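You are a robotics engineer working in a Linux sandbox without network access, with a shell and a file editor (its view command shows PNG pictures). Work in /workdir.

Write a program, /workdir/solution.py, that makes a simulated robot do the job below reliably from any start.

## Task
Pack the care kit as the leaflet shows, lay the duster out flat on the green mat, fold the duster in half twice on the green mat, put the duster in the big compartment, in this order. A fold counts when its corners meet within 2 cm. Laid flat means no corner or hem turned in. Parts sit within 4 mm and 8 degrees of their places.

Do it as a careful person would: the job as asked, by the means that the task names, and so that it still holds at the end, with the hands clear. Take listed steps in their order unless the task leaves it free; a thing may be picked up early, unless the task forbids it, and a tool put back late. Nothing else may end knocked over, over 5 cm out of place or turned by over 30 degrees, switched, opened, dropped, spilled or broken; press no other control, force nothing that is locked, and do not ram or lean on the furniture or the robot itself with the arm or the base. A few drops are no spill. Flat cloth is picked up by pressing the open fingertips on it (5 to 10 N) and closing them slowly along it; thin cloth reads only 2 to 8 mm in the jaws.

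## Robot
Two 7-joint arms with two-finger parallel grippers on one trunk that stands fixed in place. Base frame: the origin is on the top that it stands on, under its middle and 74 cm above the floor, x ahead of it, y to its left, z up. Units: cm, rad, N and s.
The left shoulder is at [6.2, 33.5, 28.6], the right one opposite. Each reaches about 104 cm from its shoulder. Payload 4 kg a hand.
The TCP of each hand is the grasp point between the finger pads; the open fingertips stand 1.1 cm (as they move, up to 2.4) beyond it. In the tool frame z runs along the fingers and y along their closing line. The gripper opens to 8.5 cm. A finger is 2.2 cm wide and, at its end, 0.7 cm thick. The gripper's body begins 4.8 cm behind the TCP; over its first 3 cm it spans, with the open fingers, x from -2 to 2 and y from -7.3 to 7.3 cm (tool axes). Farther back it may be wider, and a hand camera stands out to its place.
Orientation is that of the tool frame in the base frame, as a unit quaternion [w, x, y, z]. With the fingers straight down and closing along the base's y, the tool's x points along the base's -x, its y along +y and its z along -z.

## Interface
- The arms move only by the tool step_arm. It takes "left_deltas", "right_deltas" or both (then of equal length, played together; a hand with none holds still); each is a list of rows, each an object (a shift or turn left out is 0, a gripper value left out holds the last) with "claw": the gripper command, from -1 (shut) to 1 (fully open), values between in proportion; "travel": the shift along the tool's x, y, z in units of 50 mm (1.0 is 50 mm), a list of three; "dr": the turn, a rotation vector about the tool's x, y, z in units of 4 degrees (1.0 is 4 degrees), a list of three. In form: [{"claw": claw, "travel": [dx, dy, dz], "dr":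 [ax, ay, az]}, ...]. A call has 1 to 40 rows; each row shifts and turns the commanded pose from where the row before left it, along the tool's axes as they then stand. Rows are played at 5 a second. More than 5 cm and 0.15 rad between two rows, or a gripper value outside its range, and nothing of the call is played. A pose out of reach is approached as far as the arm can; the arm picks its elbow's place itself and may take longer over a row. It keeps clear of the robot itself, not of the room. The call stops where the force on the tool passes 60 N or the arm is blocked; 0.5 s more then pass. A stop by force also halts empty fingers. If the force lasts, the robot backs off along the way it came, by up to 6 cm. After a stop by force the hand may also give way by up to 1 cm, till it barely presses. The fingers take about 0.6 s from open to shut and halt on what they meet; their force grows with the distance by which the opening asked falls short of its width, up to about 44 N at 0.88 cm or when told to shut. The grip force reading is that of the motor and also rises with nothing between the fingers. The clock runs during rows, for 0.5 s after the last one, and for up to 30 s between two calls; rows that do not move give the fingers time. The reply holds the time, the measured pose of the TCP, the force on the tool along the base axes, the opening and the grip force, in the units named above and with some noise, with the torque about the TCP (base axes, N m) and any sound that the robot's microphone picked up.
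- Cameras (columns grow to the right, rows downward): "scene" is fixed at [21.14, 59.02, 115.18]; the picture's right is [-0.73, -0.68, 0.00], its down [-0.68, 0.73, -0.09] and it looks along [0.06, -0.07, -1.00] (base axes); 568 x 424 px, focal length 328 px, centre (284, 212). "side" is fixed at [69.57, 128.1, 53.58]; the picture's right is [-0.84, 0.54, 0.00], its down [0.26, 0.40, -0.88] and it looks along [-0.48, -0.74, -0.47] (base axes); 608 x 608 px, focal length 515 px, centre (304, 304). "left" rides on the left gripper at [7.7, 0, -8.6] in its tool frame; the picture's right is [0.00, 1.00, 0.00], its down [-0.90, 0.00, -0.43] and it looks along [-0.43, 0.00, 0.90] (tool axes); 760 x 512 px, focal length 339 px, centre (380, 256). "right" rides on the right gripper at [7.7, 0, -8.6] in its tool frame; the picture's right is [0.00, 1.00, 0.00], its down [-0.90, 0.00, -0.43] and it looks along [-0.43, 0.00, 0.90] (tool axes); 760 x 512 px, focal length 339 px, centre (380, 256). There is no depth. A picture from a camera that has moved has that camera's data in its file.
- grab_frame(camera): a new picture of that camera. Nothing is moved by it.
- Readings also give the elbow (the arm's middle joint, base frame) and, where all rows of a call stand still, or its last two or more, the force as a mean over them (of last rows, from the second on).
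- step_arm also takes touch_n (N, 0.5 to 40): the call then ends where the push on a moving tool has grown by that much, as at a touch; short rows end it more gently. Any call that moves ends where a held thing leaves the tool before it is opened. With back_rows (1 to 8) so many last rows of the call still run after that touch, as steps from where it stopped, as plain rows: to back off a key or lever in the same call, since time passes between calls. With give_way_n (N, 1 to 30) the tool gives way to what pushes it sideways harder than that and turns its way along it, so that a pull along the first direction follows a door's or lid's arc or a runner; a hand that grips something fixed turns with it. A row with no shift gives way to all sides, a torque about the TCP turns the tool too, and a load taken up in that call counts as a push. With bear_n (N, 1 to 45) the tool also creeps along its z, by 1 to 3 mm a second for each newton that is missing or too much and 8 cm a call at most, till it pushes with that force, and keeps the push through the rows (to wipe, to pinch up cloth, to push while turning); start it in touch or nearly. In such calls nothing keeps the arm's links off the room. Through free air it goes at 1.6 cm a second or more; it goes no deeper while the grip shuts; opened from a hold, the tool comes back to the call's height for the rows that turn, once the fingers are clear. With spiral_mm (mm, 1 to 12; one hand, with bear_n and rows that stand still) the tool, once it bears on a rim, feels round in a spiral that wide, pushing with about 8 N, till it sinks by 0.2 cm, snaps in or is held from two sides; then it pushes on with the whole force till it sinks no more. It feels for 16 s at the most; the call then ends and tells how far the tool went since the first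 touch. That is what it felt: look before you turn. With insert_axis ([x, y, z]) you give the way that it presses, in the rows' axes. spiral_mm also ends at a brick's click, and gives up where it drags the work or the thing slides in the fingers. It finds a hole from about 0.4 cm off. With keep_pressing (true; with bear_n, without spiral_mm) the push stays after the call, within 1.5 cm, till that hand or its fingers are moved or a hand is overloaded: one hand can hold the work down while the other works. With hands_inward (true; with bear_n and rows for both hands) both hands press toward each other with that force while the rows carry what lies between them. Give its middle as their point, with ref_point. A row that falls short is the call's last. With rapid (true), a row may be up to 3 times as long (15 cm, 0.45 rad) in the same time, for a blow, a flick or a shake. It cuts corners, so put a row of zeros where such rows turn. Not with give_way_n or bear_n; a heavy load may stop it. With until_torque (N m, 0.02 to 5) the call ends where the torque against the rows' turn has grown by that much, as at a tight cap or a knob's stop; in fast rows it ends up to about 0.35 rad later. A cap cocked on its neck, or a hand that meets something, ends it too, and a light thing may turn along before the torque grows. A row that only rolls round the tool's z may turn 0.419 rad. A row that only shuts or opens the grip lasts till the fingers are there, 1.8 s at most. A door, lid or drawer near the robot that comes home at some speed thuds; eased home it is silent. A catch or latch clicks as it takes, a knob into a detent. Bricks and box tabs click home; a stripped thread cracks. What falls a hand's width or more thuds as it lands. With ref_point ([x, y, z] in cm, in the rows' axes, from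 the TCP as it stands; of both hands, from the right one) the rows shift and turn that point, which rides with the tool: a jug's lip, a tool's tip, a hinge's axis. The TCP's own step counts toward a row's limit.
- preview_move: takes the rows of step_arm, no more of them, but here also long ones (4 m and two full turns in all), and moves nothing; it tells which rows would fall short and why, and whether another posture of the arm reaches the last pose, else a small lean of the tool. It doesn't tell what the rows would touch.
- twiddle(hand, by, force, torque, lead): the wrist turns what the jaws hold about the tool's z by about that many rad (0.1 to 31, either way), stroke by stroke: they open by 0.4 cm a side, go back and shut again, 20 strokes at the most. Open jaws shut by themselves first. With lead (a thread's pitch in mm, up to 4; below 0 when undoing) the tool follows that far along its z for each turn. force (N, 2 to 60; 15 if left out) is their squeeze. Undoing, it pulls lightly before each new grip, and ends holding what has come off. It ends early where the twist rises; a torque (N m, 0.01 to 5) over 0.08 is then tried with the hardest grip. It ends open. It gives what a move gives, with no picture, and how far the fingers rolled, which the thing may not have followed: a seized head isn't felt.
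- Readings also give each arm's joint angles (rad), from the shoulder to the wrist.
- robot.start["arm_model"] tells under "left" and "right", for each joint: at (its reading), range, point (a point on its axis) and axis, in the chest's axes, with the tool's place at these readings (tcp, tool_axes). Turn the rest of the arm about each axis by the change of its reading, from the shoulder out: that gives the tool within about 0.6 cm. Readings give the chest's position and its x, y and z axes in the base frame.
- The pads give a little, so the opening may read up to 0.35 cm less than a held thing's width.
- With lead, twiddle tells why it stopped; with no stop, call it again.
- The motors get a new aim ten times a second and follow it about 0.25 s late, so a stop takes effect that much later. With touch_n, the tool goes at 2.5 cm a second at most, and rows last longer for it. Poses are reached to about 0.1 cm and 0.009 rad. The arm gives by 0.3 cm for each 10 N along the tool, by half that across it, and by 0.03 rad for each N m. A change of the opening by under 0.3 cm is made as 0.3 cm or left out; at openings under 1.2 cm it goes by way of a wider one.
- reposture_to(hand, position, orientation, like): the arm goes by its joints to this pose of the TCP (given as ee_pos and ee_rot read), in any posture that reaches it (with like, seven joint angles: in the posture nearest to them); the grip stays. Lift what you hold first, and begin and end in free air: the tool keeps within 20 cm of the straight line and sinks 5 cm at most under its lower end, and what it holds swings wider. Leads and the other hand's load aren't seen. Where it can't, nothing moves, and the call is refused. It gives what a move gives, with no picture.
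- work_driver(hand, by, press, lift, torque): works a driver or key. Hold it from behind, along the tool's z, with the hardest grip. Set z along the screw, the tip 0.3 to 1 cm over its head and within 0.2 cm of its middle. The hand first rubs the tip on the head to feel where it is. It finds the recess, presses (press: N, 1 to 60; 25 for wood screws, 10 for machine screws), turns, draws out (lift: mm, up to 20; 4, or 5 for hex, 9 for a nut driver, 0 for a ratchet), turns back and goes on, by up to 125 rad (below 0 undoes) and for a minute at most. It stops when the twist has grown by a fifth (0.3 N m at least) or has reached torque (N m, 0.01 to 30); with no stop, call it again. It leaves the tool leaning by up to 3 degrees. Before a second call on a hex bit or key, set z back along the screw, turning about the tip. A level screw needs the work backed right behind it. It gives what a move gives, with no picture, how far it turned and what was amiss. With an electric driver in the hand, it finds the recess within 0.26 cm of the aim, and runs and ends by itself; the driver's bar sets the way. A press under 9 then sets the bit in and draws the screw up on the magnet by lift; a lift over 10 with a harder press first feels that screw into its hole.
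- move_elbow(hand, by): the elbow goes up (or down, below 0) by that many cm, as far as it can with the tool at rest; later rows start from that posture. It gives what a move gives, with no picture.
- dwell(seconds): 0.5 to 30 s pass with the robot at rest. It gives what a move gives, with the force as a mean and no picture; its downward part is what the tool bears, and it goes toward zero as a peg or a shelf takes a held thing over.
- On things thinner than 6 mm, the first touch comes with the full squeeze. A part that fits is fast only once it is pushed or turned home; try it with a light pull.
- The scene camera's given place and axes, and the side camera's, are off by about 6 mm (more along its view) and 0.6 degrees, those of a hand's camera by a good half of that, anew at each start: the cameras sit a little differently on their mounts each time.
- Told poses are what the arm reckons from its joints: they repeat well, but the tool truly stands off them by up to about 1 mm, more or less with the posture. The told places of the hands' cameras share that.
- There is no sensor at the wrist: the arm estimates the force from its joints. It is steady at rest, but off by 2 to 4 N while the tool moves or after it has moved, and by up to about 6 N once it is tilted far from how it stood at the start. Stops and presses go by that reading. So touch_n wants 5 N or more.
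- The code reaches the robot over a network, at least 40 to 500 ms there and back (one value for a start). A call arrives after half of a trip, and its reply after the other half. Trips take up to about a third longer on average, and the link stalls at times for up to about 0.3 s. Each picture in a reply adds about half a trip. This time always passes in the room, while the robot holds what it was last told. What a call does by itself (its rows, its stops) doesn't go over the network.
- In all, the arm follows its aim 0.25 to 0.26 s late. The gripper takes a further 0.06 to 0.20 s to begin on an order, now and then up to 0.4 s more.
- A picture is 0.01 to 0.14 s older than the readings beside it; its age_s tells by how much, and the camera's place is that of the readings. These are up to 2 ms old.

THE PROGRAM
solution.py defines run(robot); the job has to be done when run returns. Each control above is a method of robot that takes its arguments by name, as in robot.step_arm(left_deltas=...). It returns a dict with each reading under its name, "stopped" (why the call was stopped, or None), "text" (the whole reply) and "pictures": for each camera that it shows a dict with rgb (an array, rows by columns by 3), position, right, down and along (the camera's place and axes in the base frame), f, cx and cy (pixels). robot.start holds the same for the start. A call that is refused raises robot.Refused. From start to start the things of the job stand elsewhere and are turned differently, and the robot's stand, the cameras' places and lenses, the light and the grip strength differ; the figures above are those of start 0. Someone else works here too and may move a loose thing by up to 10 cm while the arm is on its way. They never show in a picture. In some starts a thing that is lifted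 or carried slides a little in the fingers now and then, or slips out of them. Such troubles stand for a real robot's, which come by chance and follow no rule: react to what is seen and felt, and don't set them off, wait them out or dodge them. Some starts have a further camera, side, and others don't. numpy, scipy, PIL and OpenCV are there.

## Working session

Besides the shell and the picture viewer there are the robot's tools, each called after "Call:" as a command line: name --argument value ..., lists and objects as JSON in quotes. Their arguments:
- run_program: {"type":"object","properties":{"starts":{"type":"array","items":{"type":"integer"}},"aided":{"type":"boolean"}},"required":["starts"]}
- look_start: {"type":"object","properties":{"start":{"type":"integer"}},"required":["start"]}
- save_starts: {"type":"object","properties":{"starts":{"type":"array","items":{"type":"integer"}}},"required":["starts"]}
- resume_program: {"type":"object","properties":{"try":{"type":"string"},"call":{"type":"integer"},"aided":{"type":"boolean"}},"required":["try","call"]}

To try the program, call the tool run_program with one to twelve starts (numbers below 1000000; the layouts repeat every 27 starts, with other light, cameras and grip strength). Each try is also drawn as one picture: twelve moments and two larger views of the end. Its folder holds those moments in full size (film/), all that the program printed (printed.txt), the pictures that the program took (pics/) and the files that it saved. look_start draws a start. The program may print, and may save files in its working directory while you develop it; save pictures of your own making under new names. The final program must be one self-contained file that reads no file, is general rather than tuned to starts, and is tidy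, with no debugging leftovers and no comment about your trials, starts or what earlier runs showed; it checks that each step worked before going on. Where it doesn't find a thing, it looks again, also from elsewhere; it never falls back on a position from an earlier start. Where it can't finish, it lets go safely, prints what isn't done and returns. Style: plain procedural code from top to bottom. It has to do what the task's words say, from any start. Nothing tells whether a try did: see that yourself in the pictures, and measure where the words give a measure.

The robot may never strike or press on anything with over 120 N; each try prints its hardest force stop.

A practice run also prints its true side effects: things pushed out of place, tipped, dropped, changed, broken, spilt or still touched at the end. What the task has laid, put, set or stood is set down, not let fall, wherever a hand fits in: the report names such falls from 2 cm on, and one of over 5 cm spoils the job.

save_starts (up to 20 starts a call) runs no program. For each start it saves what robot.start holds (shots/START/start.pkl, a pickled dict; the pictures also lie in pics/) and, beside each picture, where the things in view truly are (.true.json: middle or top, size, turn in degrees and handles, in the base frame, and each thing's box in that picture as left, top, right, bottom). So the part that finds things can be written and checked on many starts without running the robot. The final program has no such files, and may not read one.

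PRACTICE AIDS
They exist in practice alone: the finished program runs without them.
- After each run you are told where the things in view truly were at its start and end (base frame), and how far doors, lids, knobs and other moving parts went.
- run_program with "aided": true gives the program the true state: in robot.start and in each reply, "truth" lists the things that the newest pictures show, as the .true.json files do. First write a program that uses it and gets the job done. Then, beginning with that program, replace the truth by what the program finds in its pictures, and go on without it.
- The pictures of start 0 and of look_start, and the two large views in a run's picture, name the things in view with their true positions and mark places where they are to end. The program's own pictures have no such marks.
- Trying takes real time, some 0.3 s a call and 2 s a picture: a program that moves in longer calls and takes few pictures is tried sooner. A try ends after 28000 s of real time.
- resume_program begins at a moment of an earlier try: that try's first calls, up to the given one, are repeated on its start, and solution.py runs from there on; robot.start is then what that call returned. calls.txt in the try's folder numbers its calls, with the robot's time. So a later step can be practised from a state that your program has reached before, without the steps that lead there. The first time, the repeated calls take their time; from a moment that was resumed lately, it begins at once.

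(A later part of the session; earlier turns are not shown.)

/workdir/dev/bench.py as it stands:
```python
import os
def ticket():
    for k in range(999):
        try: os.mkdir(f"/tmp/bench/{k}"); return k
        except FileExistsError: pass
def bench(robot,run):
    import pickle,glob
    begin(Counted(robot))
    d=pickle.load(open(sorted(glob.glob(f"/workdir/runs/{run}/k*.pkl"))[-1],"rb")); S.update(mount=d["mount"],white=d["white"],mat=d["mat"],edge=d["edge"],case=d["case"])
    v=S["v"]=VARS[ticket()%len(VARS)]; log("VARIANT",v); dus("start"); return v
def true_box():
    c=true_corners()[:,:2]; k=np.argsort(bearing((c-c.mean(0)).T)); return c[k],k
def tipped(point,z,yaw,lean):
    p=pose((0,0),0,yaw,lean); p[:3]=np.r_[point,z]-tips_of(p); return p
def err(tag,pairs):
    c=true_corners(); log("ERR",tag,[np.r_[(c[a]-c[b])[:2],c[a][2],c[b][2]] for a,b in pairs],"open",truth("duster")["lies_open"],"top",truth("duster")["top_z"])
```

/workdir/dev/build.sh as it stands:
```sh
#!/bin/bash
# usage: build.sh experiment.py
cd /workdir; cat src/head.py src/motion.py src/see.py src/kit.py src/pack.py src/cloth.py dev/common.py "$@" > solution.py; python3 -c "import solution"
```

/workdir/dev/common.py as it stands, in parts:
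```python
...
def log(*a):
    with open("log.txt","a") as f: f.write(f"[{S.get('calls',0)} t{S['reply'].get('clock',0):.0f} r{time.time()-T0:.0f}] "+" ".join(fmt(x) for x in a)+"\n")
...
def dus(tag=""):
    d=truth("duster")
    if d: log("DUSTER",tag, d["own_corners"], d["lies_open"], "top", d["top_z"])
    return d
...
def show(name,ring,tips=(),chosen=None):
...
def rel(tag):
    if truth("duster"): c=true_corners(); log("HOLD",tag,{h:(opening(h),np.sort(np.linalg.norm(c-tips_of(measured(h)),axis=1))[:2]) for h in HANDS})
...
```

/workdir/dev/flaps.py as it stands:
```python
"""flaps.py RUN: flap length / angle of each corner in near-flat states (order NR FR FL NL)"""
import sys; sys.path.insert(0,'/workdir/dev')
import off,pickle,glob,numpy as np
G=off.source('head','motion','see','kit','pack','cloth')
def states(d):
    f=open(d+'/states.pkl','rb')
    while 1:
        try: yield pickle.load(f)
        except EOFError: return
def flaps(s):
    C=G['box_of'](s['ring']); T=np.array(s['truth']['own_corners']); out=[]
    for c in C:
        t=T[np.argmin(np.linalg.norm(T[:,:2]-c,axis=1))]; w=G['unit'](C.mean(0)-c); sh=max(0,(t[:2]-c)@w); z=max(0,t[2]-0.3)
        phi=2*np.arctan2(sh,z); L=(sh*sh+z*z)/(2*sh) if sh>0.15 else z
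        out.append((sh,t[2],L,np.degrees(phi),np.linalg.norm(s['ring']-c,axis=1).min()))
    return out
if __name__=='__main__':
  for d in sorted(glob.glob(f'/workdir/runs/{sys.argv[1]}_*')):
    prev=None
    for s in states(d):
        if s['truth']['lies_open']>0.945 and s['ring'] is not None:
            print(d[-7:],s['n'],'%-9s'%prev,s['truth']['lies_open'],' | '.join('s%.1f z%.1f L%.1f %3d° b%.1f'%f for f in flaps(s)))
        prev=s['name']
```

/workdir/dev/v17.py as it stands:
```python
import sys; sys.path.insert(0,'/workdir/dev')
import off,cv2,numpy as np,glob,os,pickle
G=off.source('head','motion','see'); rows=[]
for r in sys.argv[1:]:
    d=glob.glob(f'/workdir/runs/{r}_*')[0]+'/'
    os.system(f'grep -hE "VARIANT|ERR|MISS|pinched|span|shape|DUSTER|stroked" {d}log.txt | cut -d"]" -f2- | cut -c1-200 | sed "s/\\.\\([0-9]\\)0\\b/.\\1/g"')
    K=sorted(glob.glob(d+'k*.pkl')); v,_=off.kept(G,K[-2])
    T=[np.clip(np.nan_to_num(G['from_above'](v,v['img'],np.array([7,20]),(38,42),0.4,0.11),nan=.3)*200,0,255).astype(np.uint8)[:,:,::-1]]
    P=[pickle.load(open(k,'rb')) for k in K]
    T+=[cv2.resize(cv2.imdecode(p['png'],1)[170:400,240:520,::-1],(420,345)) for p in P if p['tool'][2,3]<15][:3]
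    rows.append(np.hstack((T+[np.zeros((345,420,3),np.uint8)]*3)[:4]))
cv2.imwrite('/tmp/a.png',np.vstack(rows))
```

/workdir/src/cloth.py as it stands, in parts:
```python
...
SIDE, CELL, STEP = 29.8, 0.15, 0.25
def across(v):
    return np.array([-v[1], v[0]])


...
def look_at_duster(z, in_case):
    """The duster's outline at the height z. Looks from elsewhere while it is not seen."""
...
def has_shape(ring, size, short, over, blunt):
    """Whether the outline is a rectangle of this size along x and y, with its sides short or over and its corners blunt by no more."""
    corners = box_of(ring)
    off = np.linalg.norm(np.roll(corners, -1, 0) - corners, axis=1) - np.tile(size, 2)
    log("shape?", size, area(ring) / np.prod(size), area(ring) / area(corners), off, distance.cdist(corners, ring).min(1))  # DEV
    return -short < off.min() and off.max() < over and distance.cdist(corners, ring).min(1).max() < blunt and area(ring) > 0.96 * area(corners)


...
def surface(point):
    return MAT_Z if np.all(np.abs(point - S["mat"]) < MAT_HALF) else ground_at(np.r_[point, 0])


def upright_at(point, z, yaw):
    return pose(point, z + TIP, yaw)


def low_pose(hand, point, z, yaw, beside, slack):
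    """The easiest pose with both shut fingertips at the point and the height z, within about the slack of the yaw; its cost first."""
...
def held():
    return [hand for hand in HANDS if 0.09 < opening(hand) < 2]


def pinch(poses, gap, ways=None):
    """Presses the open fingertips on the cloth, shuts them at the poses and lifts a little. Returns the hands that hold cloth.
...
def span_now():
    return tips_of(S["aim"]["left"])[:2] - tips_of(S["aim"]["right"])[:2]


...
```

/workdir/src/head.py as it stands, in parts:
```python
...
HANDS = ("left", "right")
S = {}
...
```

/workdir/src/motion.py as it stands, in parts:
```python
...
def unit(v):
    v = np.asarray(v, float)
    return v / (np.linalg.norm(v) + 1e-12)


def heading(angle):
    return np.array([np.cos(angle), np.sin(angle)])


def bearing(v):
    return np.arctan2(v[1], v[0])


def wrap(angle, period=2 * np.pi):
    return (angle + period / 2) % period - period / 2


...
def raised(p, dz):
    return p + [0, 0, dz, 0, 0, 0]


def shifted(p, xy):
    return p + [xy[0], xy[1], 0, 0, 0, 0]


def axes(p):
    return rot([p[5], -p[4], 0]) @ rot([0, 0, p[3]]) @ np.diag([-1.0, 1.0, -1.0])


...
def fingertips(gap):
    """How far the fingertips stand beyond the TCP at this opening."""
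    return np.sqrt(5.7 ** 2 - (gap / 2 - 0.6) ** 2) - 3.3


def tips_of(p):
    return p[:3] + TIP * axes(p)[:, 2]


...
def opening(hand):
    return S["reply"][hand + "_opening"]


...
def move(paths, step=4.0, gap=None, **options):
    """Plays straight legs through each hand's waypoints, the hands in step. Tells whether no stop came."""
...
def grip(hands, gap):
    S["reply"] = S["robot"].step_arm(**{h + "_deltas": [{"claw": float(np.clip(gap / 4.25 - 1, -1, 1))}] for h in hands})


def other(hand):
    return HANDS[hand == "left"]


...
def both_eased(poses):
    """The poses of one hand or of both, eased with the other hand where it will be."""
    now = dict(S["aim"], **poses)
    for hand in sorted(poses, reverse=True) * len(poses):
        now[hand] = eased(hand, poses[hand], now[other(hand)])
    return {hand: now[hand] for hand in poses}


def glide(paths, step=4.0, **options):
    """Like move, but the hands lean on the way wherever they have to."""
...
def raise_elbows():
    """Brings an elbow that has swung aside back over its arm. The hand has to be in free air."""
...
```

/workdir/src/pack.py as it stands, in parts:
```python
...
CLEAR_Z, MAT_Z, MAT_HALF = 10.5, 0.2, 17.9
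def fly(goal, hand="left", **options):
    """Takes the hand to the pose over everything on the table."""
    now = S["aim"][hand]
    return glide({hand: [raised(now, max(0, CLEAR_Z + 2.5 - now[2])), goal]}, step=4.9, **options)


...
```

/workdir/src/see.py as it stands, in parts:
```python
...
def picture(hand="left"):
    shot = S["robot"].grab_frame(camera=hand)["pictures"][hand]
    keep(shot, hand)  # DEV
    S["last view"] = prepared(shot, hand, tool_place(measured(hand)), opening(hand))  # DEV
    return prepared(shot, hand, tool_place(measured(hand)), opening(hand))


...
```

View /tmp/a.png

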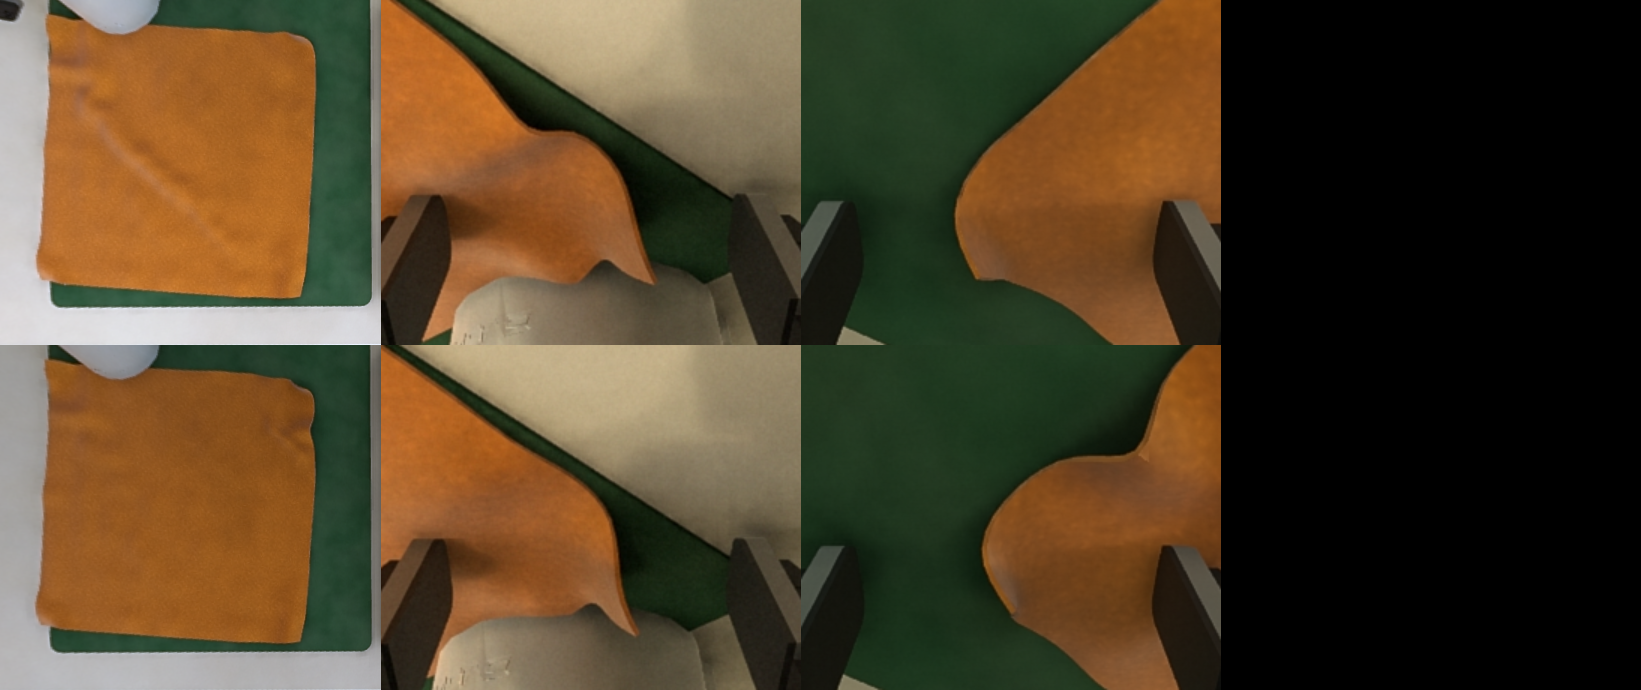

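```bash
cd /workdir; cat > dev/e20.py <<'E'
VARS=[dict(mode="back",d=3.0,g=4.2),dict(mode="flip",d=3.0,g=4.2),dict(mode="flip",d=2.3,g=3.2)]
def close_looks():
    C=true_box()[0]
    for c in (C[0],C[3]) if S["v"]["mode"]=="flip" else (C[1],C[2]):
        h="right" if c[1]<40 else "left"; picture(h)
def run(robot):
    v=bench(robot,"031_start37"); sign={"left":1,"right":-1}; edge=S["edge"]
    C=true_box()[0]; d=v["d"]; u=unit(C[2]-C[1]); w=across(u)
    ways={"right":unit(w+u),"left":unit(w-u)}; at={"right":C[1],"left":C[2]}
    yaw0={"right":wrap(bearing(ways["right"]),np.pi),"left":wrap(bearing(ways["left"]),np.pi)-np.pi}; log("span yaw",yaw0)
    poses={h:low_pose(h,at[h]+d*ways[h],MAT_Z,yaw0[h],raised(S["aim"][other(h)],99),0)[1] for h in HANDS}
    if len(pinch(poses,v["g"]))<2: log("MISS"); return
    span=np.linalg.norm(span_now())
    if v["mode"]=="back":
        move({h:[raised(poses[h],8)] for h in HANDS}); dus("up"); picture("left")
        move({h:[raised(poses[h],0.4)] for h in HANDS},step=2); grip(HANDS,4.5)
    else:
        yaw={"right":-np.pi/2,"left":-np.pi/2}
        glide({h:[upright_at((36,41+sign[h]*span/2),z,poses[h][3]+t*(yaw[h]-poses[h][3])) for t,z in ((0.2,12),(0.6,24),(1,33))] for h in HANDS})
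        move({h: [shifted(S["aim"][h], (0, sign[h] * 3))] for h in HANDS}, step=0.4, touch_n=5); log("span",span,span_now()); span=np.linalg.norm(span_now())-0.7; dus("hanging"); picture("left")
        last={h:low_pose(h,np.array([14.5,41+sign[h]*span/2]),0.6,yaw[h],raised(S["aim"][other(h)],99),0.1)[1] for h in HANDS}
        glide({h:[upright_at((a,41+sign[h]*span/2),z,yaw[h]) for a,z in ((edge+2,33),(edge+1,22),(edge-9,10),(22,3))]+[last[h]] for h in HANDS},step=3); dus("laid")
        grip(HANDS,4.5)
    dus("open"); glide({h:[raised(S["aim"][h],4)] for h in HANDS},step=3); picture("left"); picture("right"); glide({h:[raised(S["aim"][h],5)] for h in HANDS},step=3)
    ring=look_at_duster(0.4,False); show("flat",ring); has_shape(ring,(SIDE,SIDE),1,1,1); dus("end")
E
rm -rf /tmp/bench/*; dev/build.sh dev/bench.py dev/e20.py
```

```text
(no output)
```

Call:
resume_program --try "031_start37" --call 50 --aided true

```text
start 37: the program ran to its end; ended at 128 s after 6 calls; force stops 0; side effects: orange duster is still touched; picture: runs/038_start37/film.png
truly, at the start (base frame, cm): string wax stick middle [12.9, 86.5, 3.2], turned -92.0 degrees; cleaner bottle middle [39.5, 96.8, 4.3], turned 110.0 degrees; lemon oil bottle middle [19.2, 94.9, 3.8], turned -176.0 degrees; pick tin middle [13.5, 93.7, 1.5], turned 80.0 degrees; steel slide middle [25.5, 90.2, 2.8], turned -110.0 degrees; fret eraser middle [19.2, 86.5, 1.4], turned -8.0 degrees; string winder middle [34.9, 88.8, 1.1], turned -12.0 degrees; duster middle [31.1, 11.2, 2.1], its own corners [[24.4, 4.8, 0.9], [27.1, 12.9, 0.1], [30.2, 21.0, 0.1], [34.7, 2.0, 0.1]], 20% lying open; green mat top [22.7, 43.0, 0.2], turned 90.0 degrees; big compartment top [30.2, 72.5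, 0.6], turned 90.0 degrees; leaflet middle [-9.9, 74.4, 13.3], turned 96.0 degrees; folded teal t-shirt middle [25.0, -12.5, 3.1], turned 91.0 degrees; folded teal t-shirt middle [24.7, -12.9, 1.0], turned 89.0 degrees; care case middle [23.7, 72.5, 1.3], turned 90.0 degrees
truly, at the end (base frame, cm): string wax stick middle [12.9, 86.5, 3.2], turned -92.0 degrees; cleaner bottle middle [39.5, 96.8, 4.3], turned 110.0 degrees; lemon oil bottle middle [19.2, 94.9, 3.8], turned -176.0 degrees; pick tin middle [13.5, 93.7, 1.5], turned 80.0 degrees; steel slide middle [25.5, 90.2, 2.8], turned -110.0 degrees; fret eraser middle [19.2, 86.5, 1.4], turned -8.0 degrees; string winder middle [34.9, 88.8, 1.1], turned -12.0 degrees; duster middle [25.2, 33.3, 0.8], its own corners [[37.5, 17.8, 1.8], [15.1, 24.0, 0.1], [13.7, 46.0, 0.3], [40.4, 46.2, 0.3]], 77% lying open; green mat top [22.7, 43.0, 0.2], turned 90.0 degrees; big compartment top [30.2, 72.5, 0.6], turned 90.0 degrees; care case middle [23.7, 72.5, 1.3], turned 90.0 degrees; folded teal t-shirt middle [25.0, -12.5, 3.1], turned 91.0 degrees; folded teal t-shirt middle [24.7, -12.9, 1.0], turned 89.0 degrees
```

Call:
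resume_program --try "031_start37" --call 50 --aided true

```text
start 37: the program ran to its end; ended at 129 s after 6 calls; force stops 0; side effects: orange duster is still touched; picture: runs/039_start37/film.png
truly, at the start (base frame, cm): string wax stick middle [12.9, 86.5, 3.2], turned -92.0 degrees; cleaner bottle middle [39.5, 96.8, 4.3], turned 110.0 degrees; lemon oil bottle middle [19.2, 94.9, 3.8], turned -176.0 degrees; pick tin middle [13.5, 93.7, 1.5], turned 80.0 degrees; steel slide middle [25.5, 90.2, 2.8], turned -110.0 degrees; fret eraser middle [19.2, 86.5, 1.4], turned -8.0 degrees; string winder middle [34.9, 88.8, 1.1], turned -12.0 degrees; duster middle [31.1, 11.2, 2.1], its own corners [[24.4, 4.8, 0.9], [27.1, 12.9, 0.1], [30.2, 21.0, 0.1], [34.7, 2.0, 0.1]], 20% lying open; green mat top [22.7, 43.0, 0.2], turned 90.0 degrees; big compartment top [30.2, 72.5, 0.6], turned 90.0 degrees; leaflet middle [-9.9, 74.4, 13.3], turned 96.0 degrees; folded teal t-shirt middle [25.0, -12.5, 3.1], turned 91.0 degrees; folded teal t-shirt middle [24.7, -12.9, 1.0], turned 89.0 degrees; care case middle [23.7, 72.5, 1.3], turned 90.0 degrees
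truly, at the end (base frame, cm): string wax stick middle [12.9, 86.5, 3.2], turned -92.0 degrees; cleaner bottle middle [39.5, 96.8, 4.3], turned 110.0 degrees; lemon oil bottle middle [19.2, 94.9, 3.8], turned -176.0 degrees; pick tin middle [13.5, 93.7, 1.5], turned 80.0 degrees; steel slide middle [25.5, 90.2, 2.8], turned -110.0 degrees; fret eraser middle [19.2, 86.5, 1.4], turned -8.0 degrees; string winder middle [34.9, 88.8, 1.1], turned -12.0 degrees; duster middle [25.2, 33.2, 0.8], its own corners [[37.7, 17.8, 2.6], [15.2, 24.0, 0.1], [13.6, 46.0, 0.3], [40.3, 46.0, 0.3]], 77% lying open; green mat top [22.7, 43.0, 0.2], turned 90.0 degrees; big compartment top [30.2, 72.5, 0.6], turned 90.0 degrees; care case middle [23.7, 72.5, 1.3], turned 90.0 degrees; folded teal t-shirt middle [25.0, -12.5, 3.1], turned 91.0 degrees; folded teal t-shirt middle [24.7, -12.9, 1.0], turned 89.0 degrees
```

```bash
cd /workdir; python3 dev/v17.py 038 039; python3 dev/flaps.py 039
```

```text
 VARIANT {mode: back, d: 3.0, g: 4.2}
 DUSTER start [[37.4 17.7 0.1] [15.0 24.1 0.1] [13.6 45.7 0.3] [39.1 47.0 0.3]] 0.83 top 3.0
 span yaw {right: -0.84, left: -2.41}
 pinched {left: [0.0 8.2 0.18], right: [0.23 7.0 -0.04]}
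 MISSTraceback (most recent call last):
  File "/workdir/dev/v17.py", line 7, in <module>
    K=sorted(glob.glob(d+'k*.pkl')); v,_=off.kept(G,K[-2])
                                                    ~^^^^
IndexError: list index out of range
Traceback (most recent call last):
  File "/workdir/dev/flaps.py", line 20, in <module>
    for s in states(d):
             ~~~~~~^^^
  File "/workdir/dev/flaps.py", line 6, in states
    f=open(d+'/states.pkl','rb')
FileNotFoundError: [Errno 2] No such file or directory: '/workdir/runs/039_start37/states.pkl'
```

View /tmp/a.png

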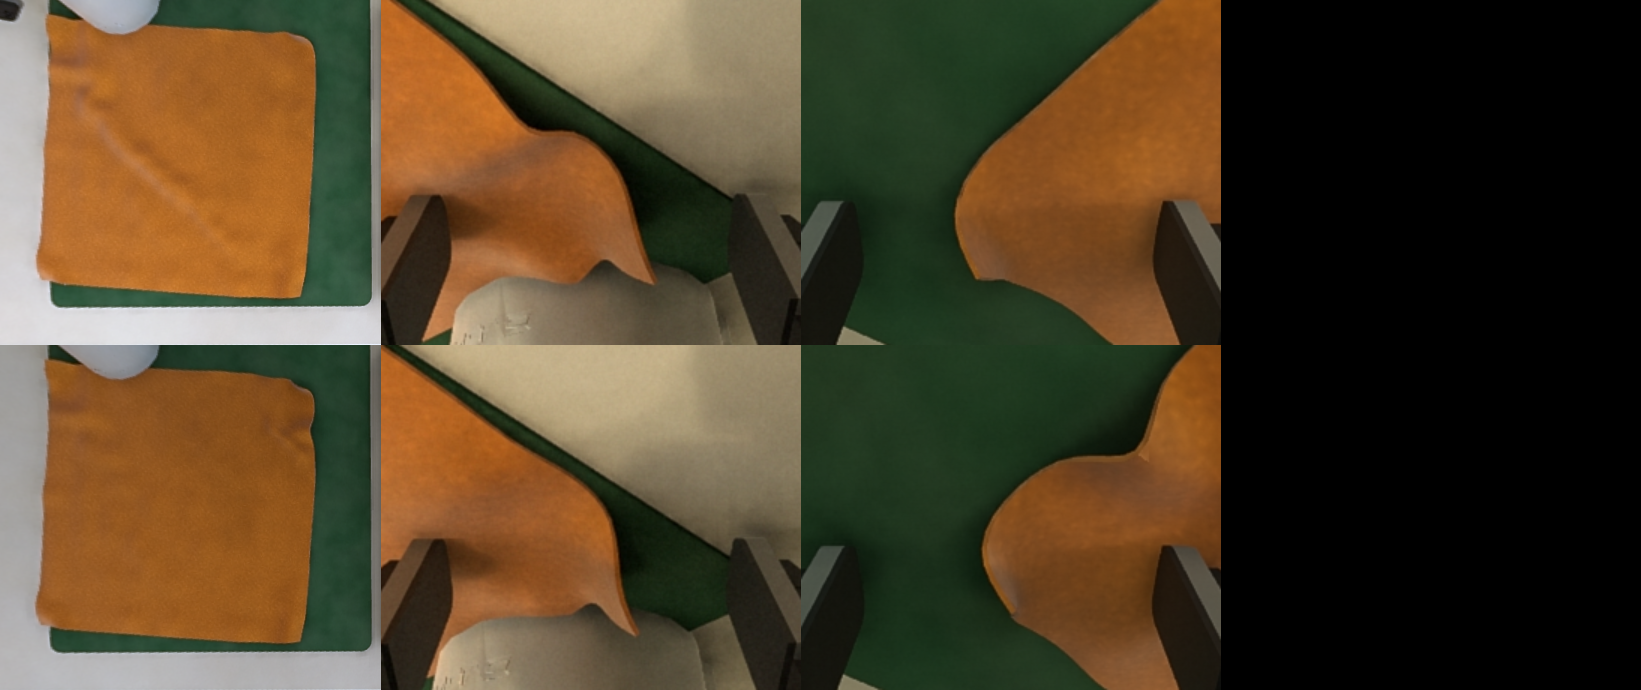

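```bash
cd /workdir; sed -i '1s/.*/VARS=[dict(mode="back",d=4.0,g=6),dict(mode="flip",d=4.0,g=6)]/' dev/e20.py; sed -i 's/if len(pinch(poses,v\["g"\]))<2: log("MISS"); return/if len(pinch(poses,v["g"]))<2: log("MISS"); v["mode"]="back"/' dev/e20.py; rm -rf /tmp/bench/* /tmp/a.png; dev/build.sh dev/bench.py dev/e20.py
```

```text
(no output)
```

Call:
resume_program --try "031_start37" --call 50 --aided true

```text
start 37: the program ran to its end; ended at 151 s after 19 calls; force stops 0; side effects: none; picture: runs/040_start37/film.png
truly, at the start (base frame, cm): string wax stick middle [12.9, 86.5, 3.2], turned -92.0 degrees; cleaner bottle middle [39.5, 96.8, 4.3], turned 110.0 degrees; lemon oil bottle middle [19.2, 94.9, 3.8], turned -176.0 degrees; pick tin middle [13.5, 93.7, 1.5], turned 80.0 degrees; steel slide middle [25.5, 90.2, 2.8], turned -110.0 degrees; fret eraser middle [19.2, 86.5, 1.4], turned -8.0 degrees; string winder middle [34.9, 88.8, 1.1], turned -12.0 degrees; duster middle [31.1, 11.2, 2.1], its own corners [[24.4, 4.8, 0.9], [27.1, 12.9, 0.1], [30.2, 21.0, 0.1], [34.7, 2.0, 0.1]], 20% lying open; green mat top [22.7, 43.0, 0.2], turned 90.0 degrees; big compartment top [30.2, 72.5, 0.6], turned 90.0 degrees; leaflet middle [-9.9, 74.4, 13.3], turned 96.0 degrees; folded teal t-shirt middle [25.0, -12.5, 3.1], turned 91.0 degrees; folded teal t-shirt middle [24.7, -12.9, 1.0], turned 89.0 degrees; care case middle [23.7, 72.5, 1.3], turned 90.0 degrees
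truly, at the end (base frame, cm): string wax stick middle [12.9, 86.5, 3.2], turned -92.0 degrees; cleaner bottle middle [39.5, 96.8, 4.3], turned 110.0 degrees; lemon oil bottle middle [19.2, 94.9, 3.8], turned -176.0 degrees; pick tin middle [13.5, 93.7, 1.5], turned 80.0 degrees; steel slide middle [25.5, 90.2, 2.8], turned -110.0 degrees; fret eraser middle [19.2, 86.5, 1.4], turned -8.0 degrees; string winder middle [34.9, 88.8, 1.1], turned -12.0 degrees; duster middle [26.1, 32.6, 0.8], its own corners [[37.3, 17.0, 1.0], [15.7, 23.2, 0.6], [13.7, 46.2, 0.3], [41.0, 43.6, 0.3]], 72% lying open; green mat top [22.7, 43.0, 0.2], turned 90.0 degrees; big compartment top [30.2, 72.5, 0.6], turned 90.0 degrees; folded teal t-shirt middle [25.0, -12.5, 3.1], turned 91.0 degrees; folded teal t-shirt middle [24.7, -12.9, 1.0], turned 89.0 degrees
```

Call:
resume_program --try "031_start37" --call 50 --aided true

```text
start 37: the program ran to its end; ended at 151 s after 19 calls; force stops 0; side effects: none; picture: runs/041_start37/film.png
truly, at the start (base frame, cm): string wax stick middle [12.9, 86.5, 3.2], turned -92.0 degrees; cleaner bottle middle [39.5, 96.8, 4.3], turned 110.0 degrees; lemon oil bottle middle [19.2, 94.9, 3.8], turned -176.0 degrees; pick tin middle [13.5, 93.7, 1.5], turned 80.0 degrees; steel slide middle [25.5, 90.2, 2.8], turned -110.0 degrees; fret eraser middle [19.2, 86.5, 1.4], turned -8.0 degrees; string winder middle [34.9, 88.8, 1.1], turned -12.0 degrees; duster middle [31.1, 11.2, 2.1], its own corners [[24.4, 4.8, 0.9], [27.1, 12.9, 0.1], [30.2, 21.0, 0.1], [34.7, 2.0, 0.1]], 20% lying open; green mat top [22.7, 43.0, 0.2], turned 90.0 degrees; big compartment top [30.2, 72.5, 0.6], turned 90.0 degrees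; leaflet middle [-9.9, 74.4, 13.3], turned 96.0 degrees; folded teal t-shirt middle [25.0, -12.5, 3.1], turned 91.0 degrees; folded teal t-shirt middle [24.7, -12.9, 1.0], turned 89.0 degrees; care case middle [23.7, 72.5, 1.3], turned 90.0 degrees
truly, at the end (base frame, cm): string wax stick middle [12.9, 86.5, 3.2], turned -92.0 degrees; cleaner bottle middle [39.5, 96.8, 4.3], turned 110.0 degrees; lemon oil bottle middle [19.2, 94.9, 3.8], turned -176.0 degrees; pick tin middle [13.5, 93.7, 1.5], turned 80.0 degrees; steel slide middle [25.5, 90.2, 2.8], turned -110.0 degrees; fret eraser middle [19.2, 86.5, 1.4], turned -8.0 degrees; string winder middle [34.9, 88.8, 1.1], turned -12.0 degrees; duster middle [26.0, 32.7, 0.8], its own corners [[37.1, 17.1, 0.7], [15.6, 23.4, 0.4], [13.6, 46.1, 0.3], [41.1, 44.0, 0.3]], 73% lying open; green mat top [22.7, 43.0, 0.2], turned 90.0 degrees; big compartment top [30.2, 72.5, 0.6], turned 90.0 degrees; folded teal t-shirt middle [25.0, -12.5, 3.1], turned 91.0 degrees; folded teal t-shirt middle [24.7, -12.9, 1.0], turned 89.0 degrees
```

```bash
cd /workdir; sed -i 's/np.array(\[7,20\]),(38,42),0.4,0.11/np.array([7,13]),(38,49),0.4,0.11/' dev/v17.py; python3 dev/v17.py 040 041; python3 dev/flaps.py 041
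```

```text
 VARIANT {mode: back, d: 4.0, g: 6}
 DUSTER start [[37.4 17.7 0.1] [15.0 24.1 0.1] [13.6 45.7 0.3] [39.1 47.0 0.3]] 0.83 top 3.0
 span yaw {right: -0.84, left: -2.41}
 pinched {left: [0.0 7.1 0.19], right: [0.27 7.8 -0.05]}
 MISS
 DUSTER up [[37.5 18.4 9.4] [15.8 23.1 0.8] [13.7 46.2 0.3] [41.0 43.6 0.3]] 0.7 top 10.3
 DUSTER open [[36.8 16.8 0.7] [15.7 23.2 0.6] [13.7 46.2 0.3] [41.0 43.6 0.3]] 0.72 top 3.1
 shape? [29.8 29.8] 0.69 1.0 [-9.77 -5.36 -3.16 -0.5] [1.95 0.22 0.5 2.18]
 DUSTER end [[37.3 17.0 1.0] [15.7 23.2 0.6] [13.7 46.2 0.3] [41.0 43.6 0.3]] 0.72 top 3.0
 VARIANT {mode: flip, d: 4.0, g: 6}
 DUSTER start [[37.4 17.7 0.1] [15.0 24.1 0.1] [13.6 45.7 0.3] [39.1 47.0 0.3]] 0.83 top 3.0
 span yaw {right: -0.84, left: -2.41}
 pinched {left: [0.04 7.3 0.19], right: [0.23 7.3 -0.05]}
 MISS
 DUSTER up [[37.4 18.8 9.4] [15.7 23.2 0.7] [13.6 46.1 0.3] [41.1 44.0 0.3]] 0.7 top 10.3
 DUSTER open [[37.0 17.0 0.5] [15.6 23.3 0.4] [13.6 46.1 0.3] [41.1 44.0 0.3]] 0.73 top 3.2
 shape? [29.8 29.8] 0.71 1.0 [-9.31 -5.23 -3.14 -0.23] [1.9 0.92 0.25 2.6]
 DUSTER end [[37.1 17.1 0.7] [15.6 23.4 0.4] [13.6 46.1 0.3] [41.1 44.0 0.3]] 0.73 top 3.2
```

View /tmp/a.png

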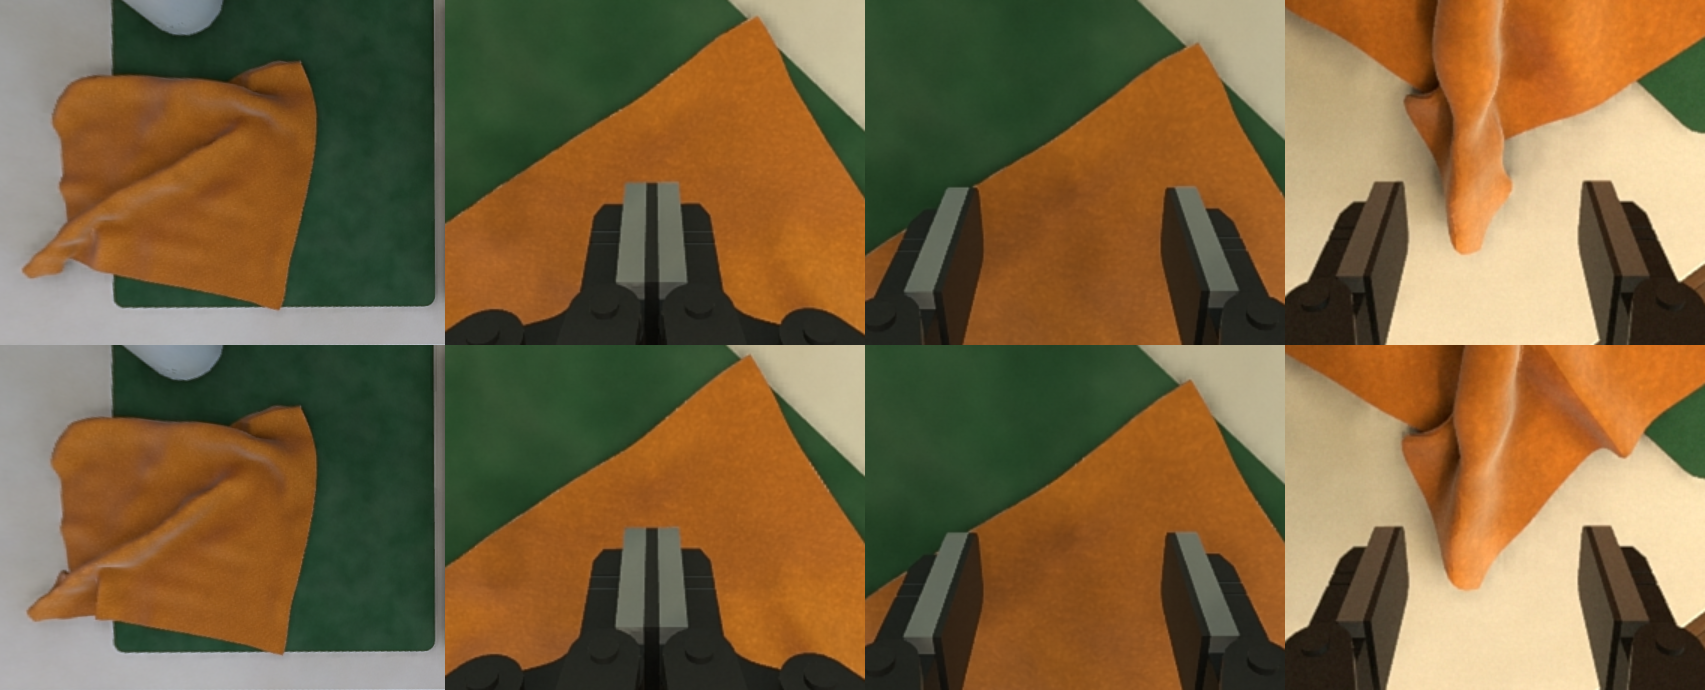

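```bash
cd /workdir; cat > dev/e21.py <<'E'
VARS=[dict(d=2.2),dict(d=1.5)]
def run(robot):
    v=bench(robot,"031_start37"); sign={"left":1,"right":-1}; edge=S["edge"]; out={h:unit([-1,sign[h]]) for h in HANDS}; yaw={h:-np.pi/2-sign[h]*np.pi/4 for h in HANDS}
    C=true_box()[0]; d=v["d"]; u=unit(C[2]-C[1]); w=across(u)
    ways={"right":unit(w+u),"left":unit(w-u)}; at={"right":C[1],"left":C[2]}
    poses=both_eased({h:upright_at(at[h]+d*ways[h],surface(at[h]),bearing(-ways[h])-np.pi/2) for h in HANDS})
    if len(pinch(poses,d+1.2,ways))<2: log("MISS")
    else:
        span=np.linalg.norm(span_now()); picture("left")
        glide({h:[upright_at((36,41+sign[h]*span/2),z,poses[h][3]+t*(yaw[h]-poses[h][3])) for t,z in ((0.2,12),(0.6,24),(1,33))] for h in HANDS})
        move({h: [shifted(S["aim"][h], (0, sign[h] * 3))] for h in HANDS}, step=0.4, touch_n=4); log("span",span,span_now(),opening("left"),opening("right")); span=np.linalg.norm(span_now())-0.9; dus("hanging")
        last={h:low_pose(h,np.array([13.5,41+sign[h]*span/2]),0.6,yaw[h],raised(S["aim"][other(h)],99),0.1)[1] for h in HANDS}
        glide({h:[upright_at((a,41+sign[h]*span/2),z,yaw[h]) for a,z in ((edge+2,33),(edge+1,22),(edge-9,10),(22,3))]+[last[h]] for h in HANDS},step=3); dus("laid"); rel("pinched still")
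    grip(HANDS,3); dus("open"); glide({h:[raised(S["aim"][h],3)] for h in HANDS},step=3); picture("left"); picture("right"); glide({h:[raised(S["aim"][h],6)] for h in HANDS},step=3)
    ring=look_at_duster(0.4,False); show("flat",ring); has_shape(ring,(SIDE,SIDE),1,1,1); dus("end")
E
rm -rf /tmp/bench/* /tmp/a.png; dev/build.sh dev/bench.py dev/e21.py
```

```text
(no output)
```

Call:
resume_program --try "031_start37" --call 50 --aided true

```text
start 37: the program ran to its end; ended at 141 s after 15 calls; force stops 0; side effects: none; picture: runs/042_start37/film.png
truly, at the start (base frame, cm): string wax stick middle [12.9, 86.5, 3.2], turned -92.0 degrees; cleaner bottle middle [39.5, 96.8, 4.3], turned 110.0 degrees; lemon oil bottle middle [19.2, 94.9, 3.8], turned -176.0 degrees; pick tin middle [13.5, 93.7, 1.5], turned 80.0 degrees; steel slide middle [25.5, 90.2, 2.8], turned -110.0 degrees; fret eraser middle [19.2, 86.5, 1.4], turned -8.0 degrees; string winder middle [34.9, 88.8, 1.1], turned -12.0 degrees; duster middle [31.1, 11.2, 2.1], its own corners [[24.4, 4.8, 0.9], [27.1, 12.9, 0.1], [30.2, 21.0, 0.1], [34.7, 2.0, 0.1]], 20% lying open; green mat top [22.7, 43.0, 0.2], turned 90.0 degrees; big compartment top [30.2, 72.5, 0.6], turned 90.0 degrees; leaflet middle [-9.9, 74.4, 13.3], turned 96.0 degrees; folded teal t-shirt middle [25.0, -12.5, 3.1], turned 91.0 degrees; folded teal t-shirt middle [24.7, -12.9, 1.0], turned 89.0 degrees; care case middle [23.7, 72.5, 1.3], turned 90.0 degrees
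truly, at the end (base frame, cm): string wax stick middle [12.9, 86.5, 3.2], turned -92.0 degrees; cleaner bottle middle [39.5, 96.8, 4.3], turned 110.0 degrees; lemon oil bottle middle [19.2, 94.9, 3.8], turned -176.0 degrees; pick tin middle [13.5, 93.7, 1.5], turned 80.0 degrees; steel slide middle [25.5, 90.2, 2.8], turned -110.0 degrees; fret eraser middle [19.2, 86.5, 1.4], turned -8.0 degrees; string winder middle [34.9, 88.8, 1.1], turned -12.0 degrees; duster middle [24.9, 33.3, 0.6], its own corners [[37.5, 18.0, 0.1], [15.2, 24.0, 0.1], [13.6, 45.7, 0.3], [39.1, 47.0, 1.6]], 83% lying open; green mat top [22.7, 43.0, 0.2], turned 90.0 degrees; big compartment top [30.2, 72.5, 0.6], turned 90.0 degrees; folded teal t-shirt middle [25.0, -12.5, 3.1], turned 91.0 degrees; folded teal t-shirt middle [24.7, -12.9, 1.0], turned 89.0 degrees
```

Call:
resume_program --try "031_start37" --call 50 --aided true

```text
start 37: the program ran to its end; ended at 140 s after 15 calls; force stops 0; side effects: none; picture: runs/043_start37/film.png
truly, at the start (base frame, cm): string wax stick middle [12.9, 86.5, 3.2], turned -92.0 degrees; cleaner bottle middle [39.5, 96.8, 4.3], turned 110.0 degrees; lemon oil bottle middle [19.2, 94.9, 3.8], turned -176.0 degrees; pick tin middle [13.5, 93.7, 1.5], turned 80.0 degrees; steel slide middle [25.5, 90.2, 2.8], turned -110.0 degrees; fret eraser middle [19.2, 86.5, 1.4], turned -8.0 degrees; string winder middle [34.9, 88.8, 1.1], turned -12.0 degrees; duster middle [31.1, 11.2, 2.1], its own corners [[24.4, 4.8, 0.9], [27.1, 12.9, 0.1], [30.2, 21.0, 0.1], [34.7, 2.0, 0.1]], 20% lying open; green mat top [22.7, 43.0, 0.2], turned 90.0 degrees; big compartment top [30.2, 72.5, 0.6], turned 90.0 degrees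; leaflet middle [-9.9, 74.4, 13.3], turned 96.0 degrees; folded teal t-shirt middle [25.0, -12.5, 3.1], turned 91.0 degrees; folded teal t-shirt middle [24.7, -12.9, 1.0], turned 89.0 degrees; care case middle [23.7, 72.5, 1.3], turned 90.0 degrees
truly, at the end (base frame, cm): string wax stick middle [12.9, 86.5, 3.2], turned -92.0 degrees; cleaner bottle middle [39.5, 96.8, 4.3], turned 110.0 degrees; lemon oil bottle middle [19.2, 94.9, 3.8], turned -176.0 degrees; pick tin middle [13.5, 93.7, 1.5], turned 80.0 degrees; steel slide middle [25.5, 90.2, 2.8], turned -110.0 degrees; fret eraser middle [19.2, 86.5, 1.4], turned -8.0 degrees; string winder middle [34.9, 88.8, 1.1], turned -12.0 degrees; duster middle [24.9, 33.3, 0.6], its own corners [[37.5, 17.7, 0.1], [15.1, 24.1, 0.1], [13.6, 45.7, 0.3], [39.0, 46.9, 0.3]], 83% lying open; green mat top [22.7, 43.0, 0.2], turned 90.0 degrees; big compartment top [30.2, 72.5, 0.6], turned 90.0 degrees; folded teal t-shirt middle [25.0, -12.5, 3.1], turned 91.0 degrees; folded teal t-shirt middle [24.7, -12.9, 1.0], turned 89.0 degrees
```

```bash
cd /workdir; python3 dev/v17.py 042 043; python3 dev/flaps.py 042;  python3 dev/flaps.py 043
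```

```text
 VARIANT {d: 2.2}
 DUSTER start [[37.4 17.7 0.1] [15.0 24.1 0.1] [13.6 45.7 0.3] [39.1 47.0 0.3]] 0.83 top 3.0
 pinched {left: [0.13 7.0 0.21], right: [0.0 6.8 0.15]}
 MISS
 DUSTER open [[37.5 18.0 0.1] [15.2 24.0 0.1] [13.6 45.7 0.3] [39.1 47.0 1.6]] 0.83 top 3.0
 shape? [29.8 29.8] 0.8 0.99 [-4.5 -0.63 -5.53 -0.73] [1.43 0.83 0.7 1.74]
 DUSTER end [[37.5 18.0 0.1] [15.2 24.0 0.1] [13.6 45.7 0.3] [39.1 47.0 1.6]] 0.83 top 3.0
 VARIANT {d: 1.5}
 DUSTER start [[37.4 17.7 0.1] [15.0 24.1 0.1] [13.6 45.7 0.3] [39.1 47.0 0.3]] 0.83 top 3.0
 pinched {left: [0.0 6.4 0.19], right: [0.0 7.9 0.14]}
 MISS
 DUSTER open [[37.5 17.7 0.1] [15.1 24.1 0.1] [13.6 45.7 0.3] [39.0 46.9 0.3]] 0.83 top 3.0
 shape? [29.8 29.8] 0.81 0.99 [-4.36 -0.5 -5.68 -0.71] [1.56 0.63 0.7 1.61]
 DUSTER end [[37.5 17.7 0.1] [15.1 24.1 0.1] [13.6 45.7 0.3] [39.0 46.9 0.3]] 0.83 top 3.0
```

View /tmp/a.png

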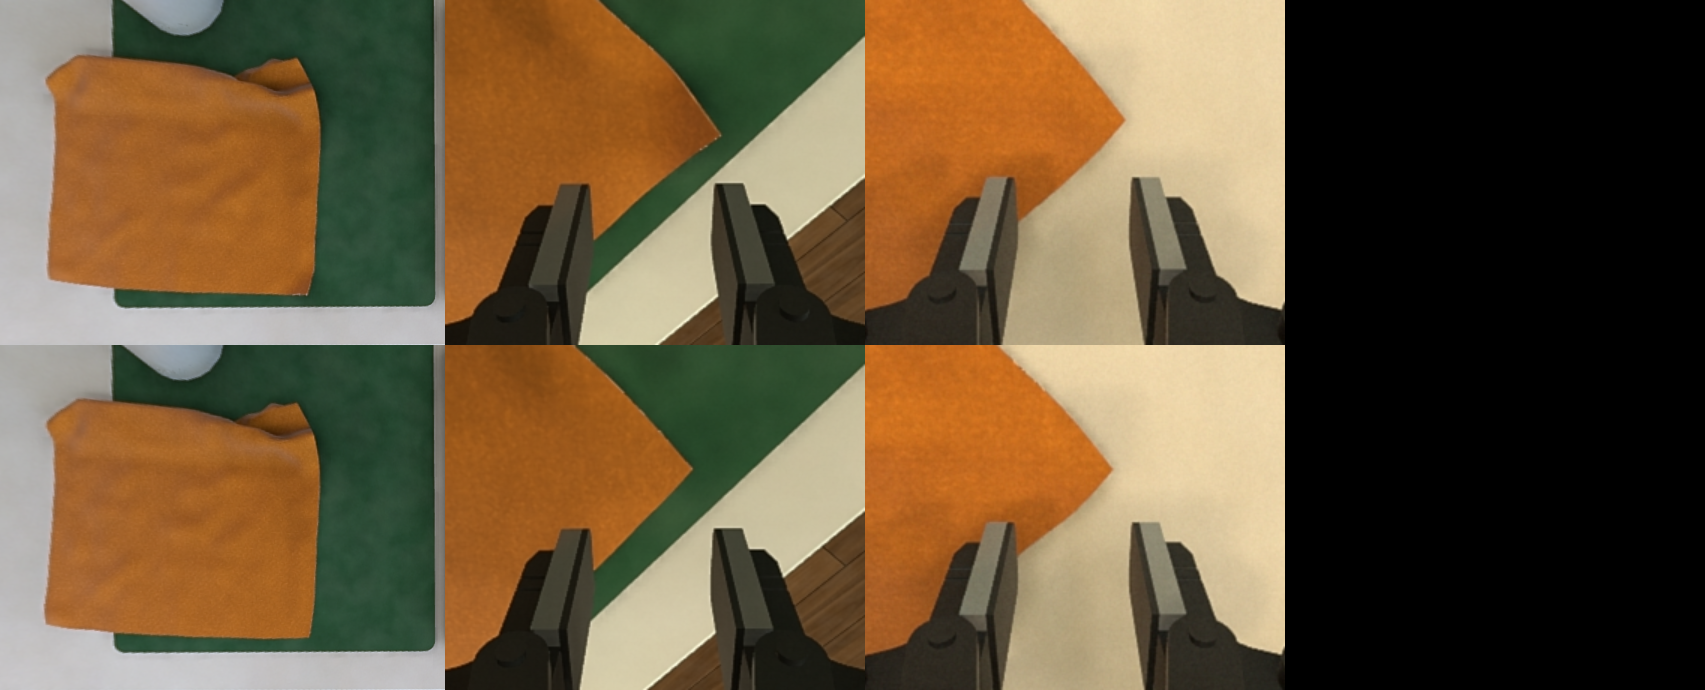

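```bash
cd /workdir; cat > dev/e22.py <<'E'
VARS=[dict(lean=0.09,d0=1.6),dict(lean=0.0,d0=2.0)]
def jaws(p,way,gap,lean):
    """pose with the inner fingertip at the tips of p"""
    q=p.copy(); closing=heading(p[3]+np.pi/2); q[4:]+=lean*closing*np.sign(closing@way); R=axes(q)
    q[:3]=tips_of(p)-fingertips(gap)*R[:,2]-gap/2*R[:,1]*np.sign(R[:2,1]@way); return q
def run(robot):
    v=bench(robot,"031_start37"); sign={"left":1,"right":-1}; edge=S["edge"]; yaw={h:-np.pi/2-sign[h]*np.pi/4 for h in HANDS}
    C=true_box()[0]; u=unit(C[2]-C[1]); w=across(u)
    ways={"right":unit(w+u),"left":unit(w-u)}; at={"right":C[1],"left":C[2]}; todo=list(HANDS)
    for k,d in enumerate(v["d0"]+0.3*np.arange(6)):
        base={h:upright_at(at[h]+d*ways[h],surface(at[h])+0.15,bearing(-ways[h])-np.pi/2) for h in todo}; g=d+0.9
        gaps=np.r_[g,g,np.linspace(g,0,7),0,0]; P={h:[jaws(base[h],ways[h],x,v["lean"]) for x in gaps] for h in todo}
        if not k:
            for h in sorted(todo): fly(raised(P[h][0],10),h,gap=g)
            raise_elbows()
        move({h:[raised(P[h][0],z) for z in (2.5,2,1.2,0.5,0.1)] for h in todo},gap=g)
        move(P,gap=gaps,bear_n=6); move({h:[raised(P[h][-1],2)] for h in todo},step=1); log("pinched",d); rel("pinched")
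        todo=[h for h in todo if h not in held()]
        if not todo: break
    if not todo:
        span=np.linalg.norm(span_now()); y0={h:S["aim"][h][3] for h in HANDS}
        glide({h:[upright_at((36,41+sign[h]*span/2),z,y0[h]+t*(yaw[h]-y0[h])) for t,z in ((0.2,12),(0.6,24),(1,33))] for h in HANDS})
        move({h: [shifted(S["aim"][h], (0, sign[h] * 3))] for h in HANDS}, step=0.4, touch_n=4); log("span",span,span_now(),opening("left"),opening("right")); span=np.linalg.norm(span_now())-0.9; dus("hanging")
        last={h:low_pose(h,np.array([13.5,41+sign[h]*span/2]),0.6,yaw[h],raised(S["aim"][other(h)],99),0.1)[1] for h in HANDS}
        glide({h:[upright_at((a,41+sign[h]*span/2),z,yaw[h]) for a,z in ((edge+2,33),(edge+1,22),(edge-9,10),(22,3))]+[last[h]] for h in HANDS},step=3); dus("laid"); rel("pinched still")
    grip(HANDS,3); dus("open"); glide({h:[raised(S["aim"][h],3)] for h in HANDS},step=3); picture("left"); picture("right"); glide({h:[raised(S["aim"][h],6)] for h in HANDS},step=3)
    ring=look_at_duster(0.4,False); show("flat",ring); has_shape(ring,(SIDE,SIDE),1,1,1); dus("end")
E
rm -rf /tmp/bench/* /tmp/a.png; dev/build.sh dev/bench.py dev/e22.py
```

```text
(no output)
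```

Call:
resume_program --try "031_start37" --call 50 --aided true

```text
start 37: the program ran to its end; ended at 169 s after 27 calls; force stops 0; side effects: none; picture: runs/044_start37/film.png
truly, at the start (base frame, cm): string wax stick middle [12.9, 86.5, 3.2], turned -92.0 degrees; cleaner bottle middle [39.5, 96.8, 4.3], turned 110.0 degrees; lemon oil bottle middle [19.2, 94.9, 3.8], turned -176.0 degrees; pick tin middle [13.5, 93.7, 1.5], turned 80.0 degrees; steel slide middle [25.5, 90.2, 2.8], turned -110.0 degrees; fret eraser middle [19.2, 86.5, 1.4], turned -8.0 degrees; string winder middle [34.9, 88.8, 1.1], turned -12.0 degrees; duster middle [31.1, 11.2, 2.1], its own corners [[24.4, 4.8, 0.9], [27.1, 12.9, 0.1], [30.2, 21.0, 0.1], [34.7, 2.0, 0.1]], 20% lying open; green mat top [22.7, 43.0, 0.2], turned 90.0 degrees; big compartment top [30.2, 72.5, 0.6], turned 90.0 degrees; leaflet middle [-9.9, 74.4, 13.3], turned 96.0 degrees; folded teal t-shirt middle [25.0, -12.5, 3.1], turned 91.0 degrees; folded teal t-shirt middle [24.7, -12.9, 1.0], turned 89.0 degrees; care case middle [23.7, 72.5, 1.3], turned 90.0 degrees
truly, at the end (base frame, cm): string wax stick middle [12.9, 86.5, 3.2], turned -92.0 degrees; cleaner bottle middle [39.5, 96.8, 4.3], turned 110.0 degrees; lemon oil bottle middle [19.2, 94.9, 3.8], turned -176.0 degrees; pick tin middle [13.5, 93.7, 1.5], turned 80.0 degrees; steel slide middle [25.5, 90.2, 2.8], turned -110.0 degrees; fret eraser middle [19.2, 86.5, 1.4], turned -8.0 degrees; string winder middle [34.9, 88.8, 1.1], turned -12.0 degrees; duster middle [34.3, 54.8, 1.1], its own corners [[42.7, 51.3, 0.4], [36.3, 48.7, 0.4], [39.4, 53.3, 0.5], [14.2, 56.6, 0.3]], 44% lying open;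 green mat top [22.7, 43.0, 0.2], turned 90.0 degrees; big compartment top [30.2, 72.5, 0.6], turned 90.0 degrees; folded teal t-shirt middle [25.0, -12.5, 3.1], turned 91.0 degrees; folded teal t-shirt middle [24.7, -12.9, 1.0], turned 89.0 degrees
```

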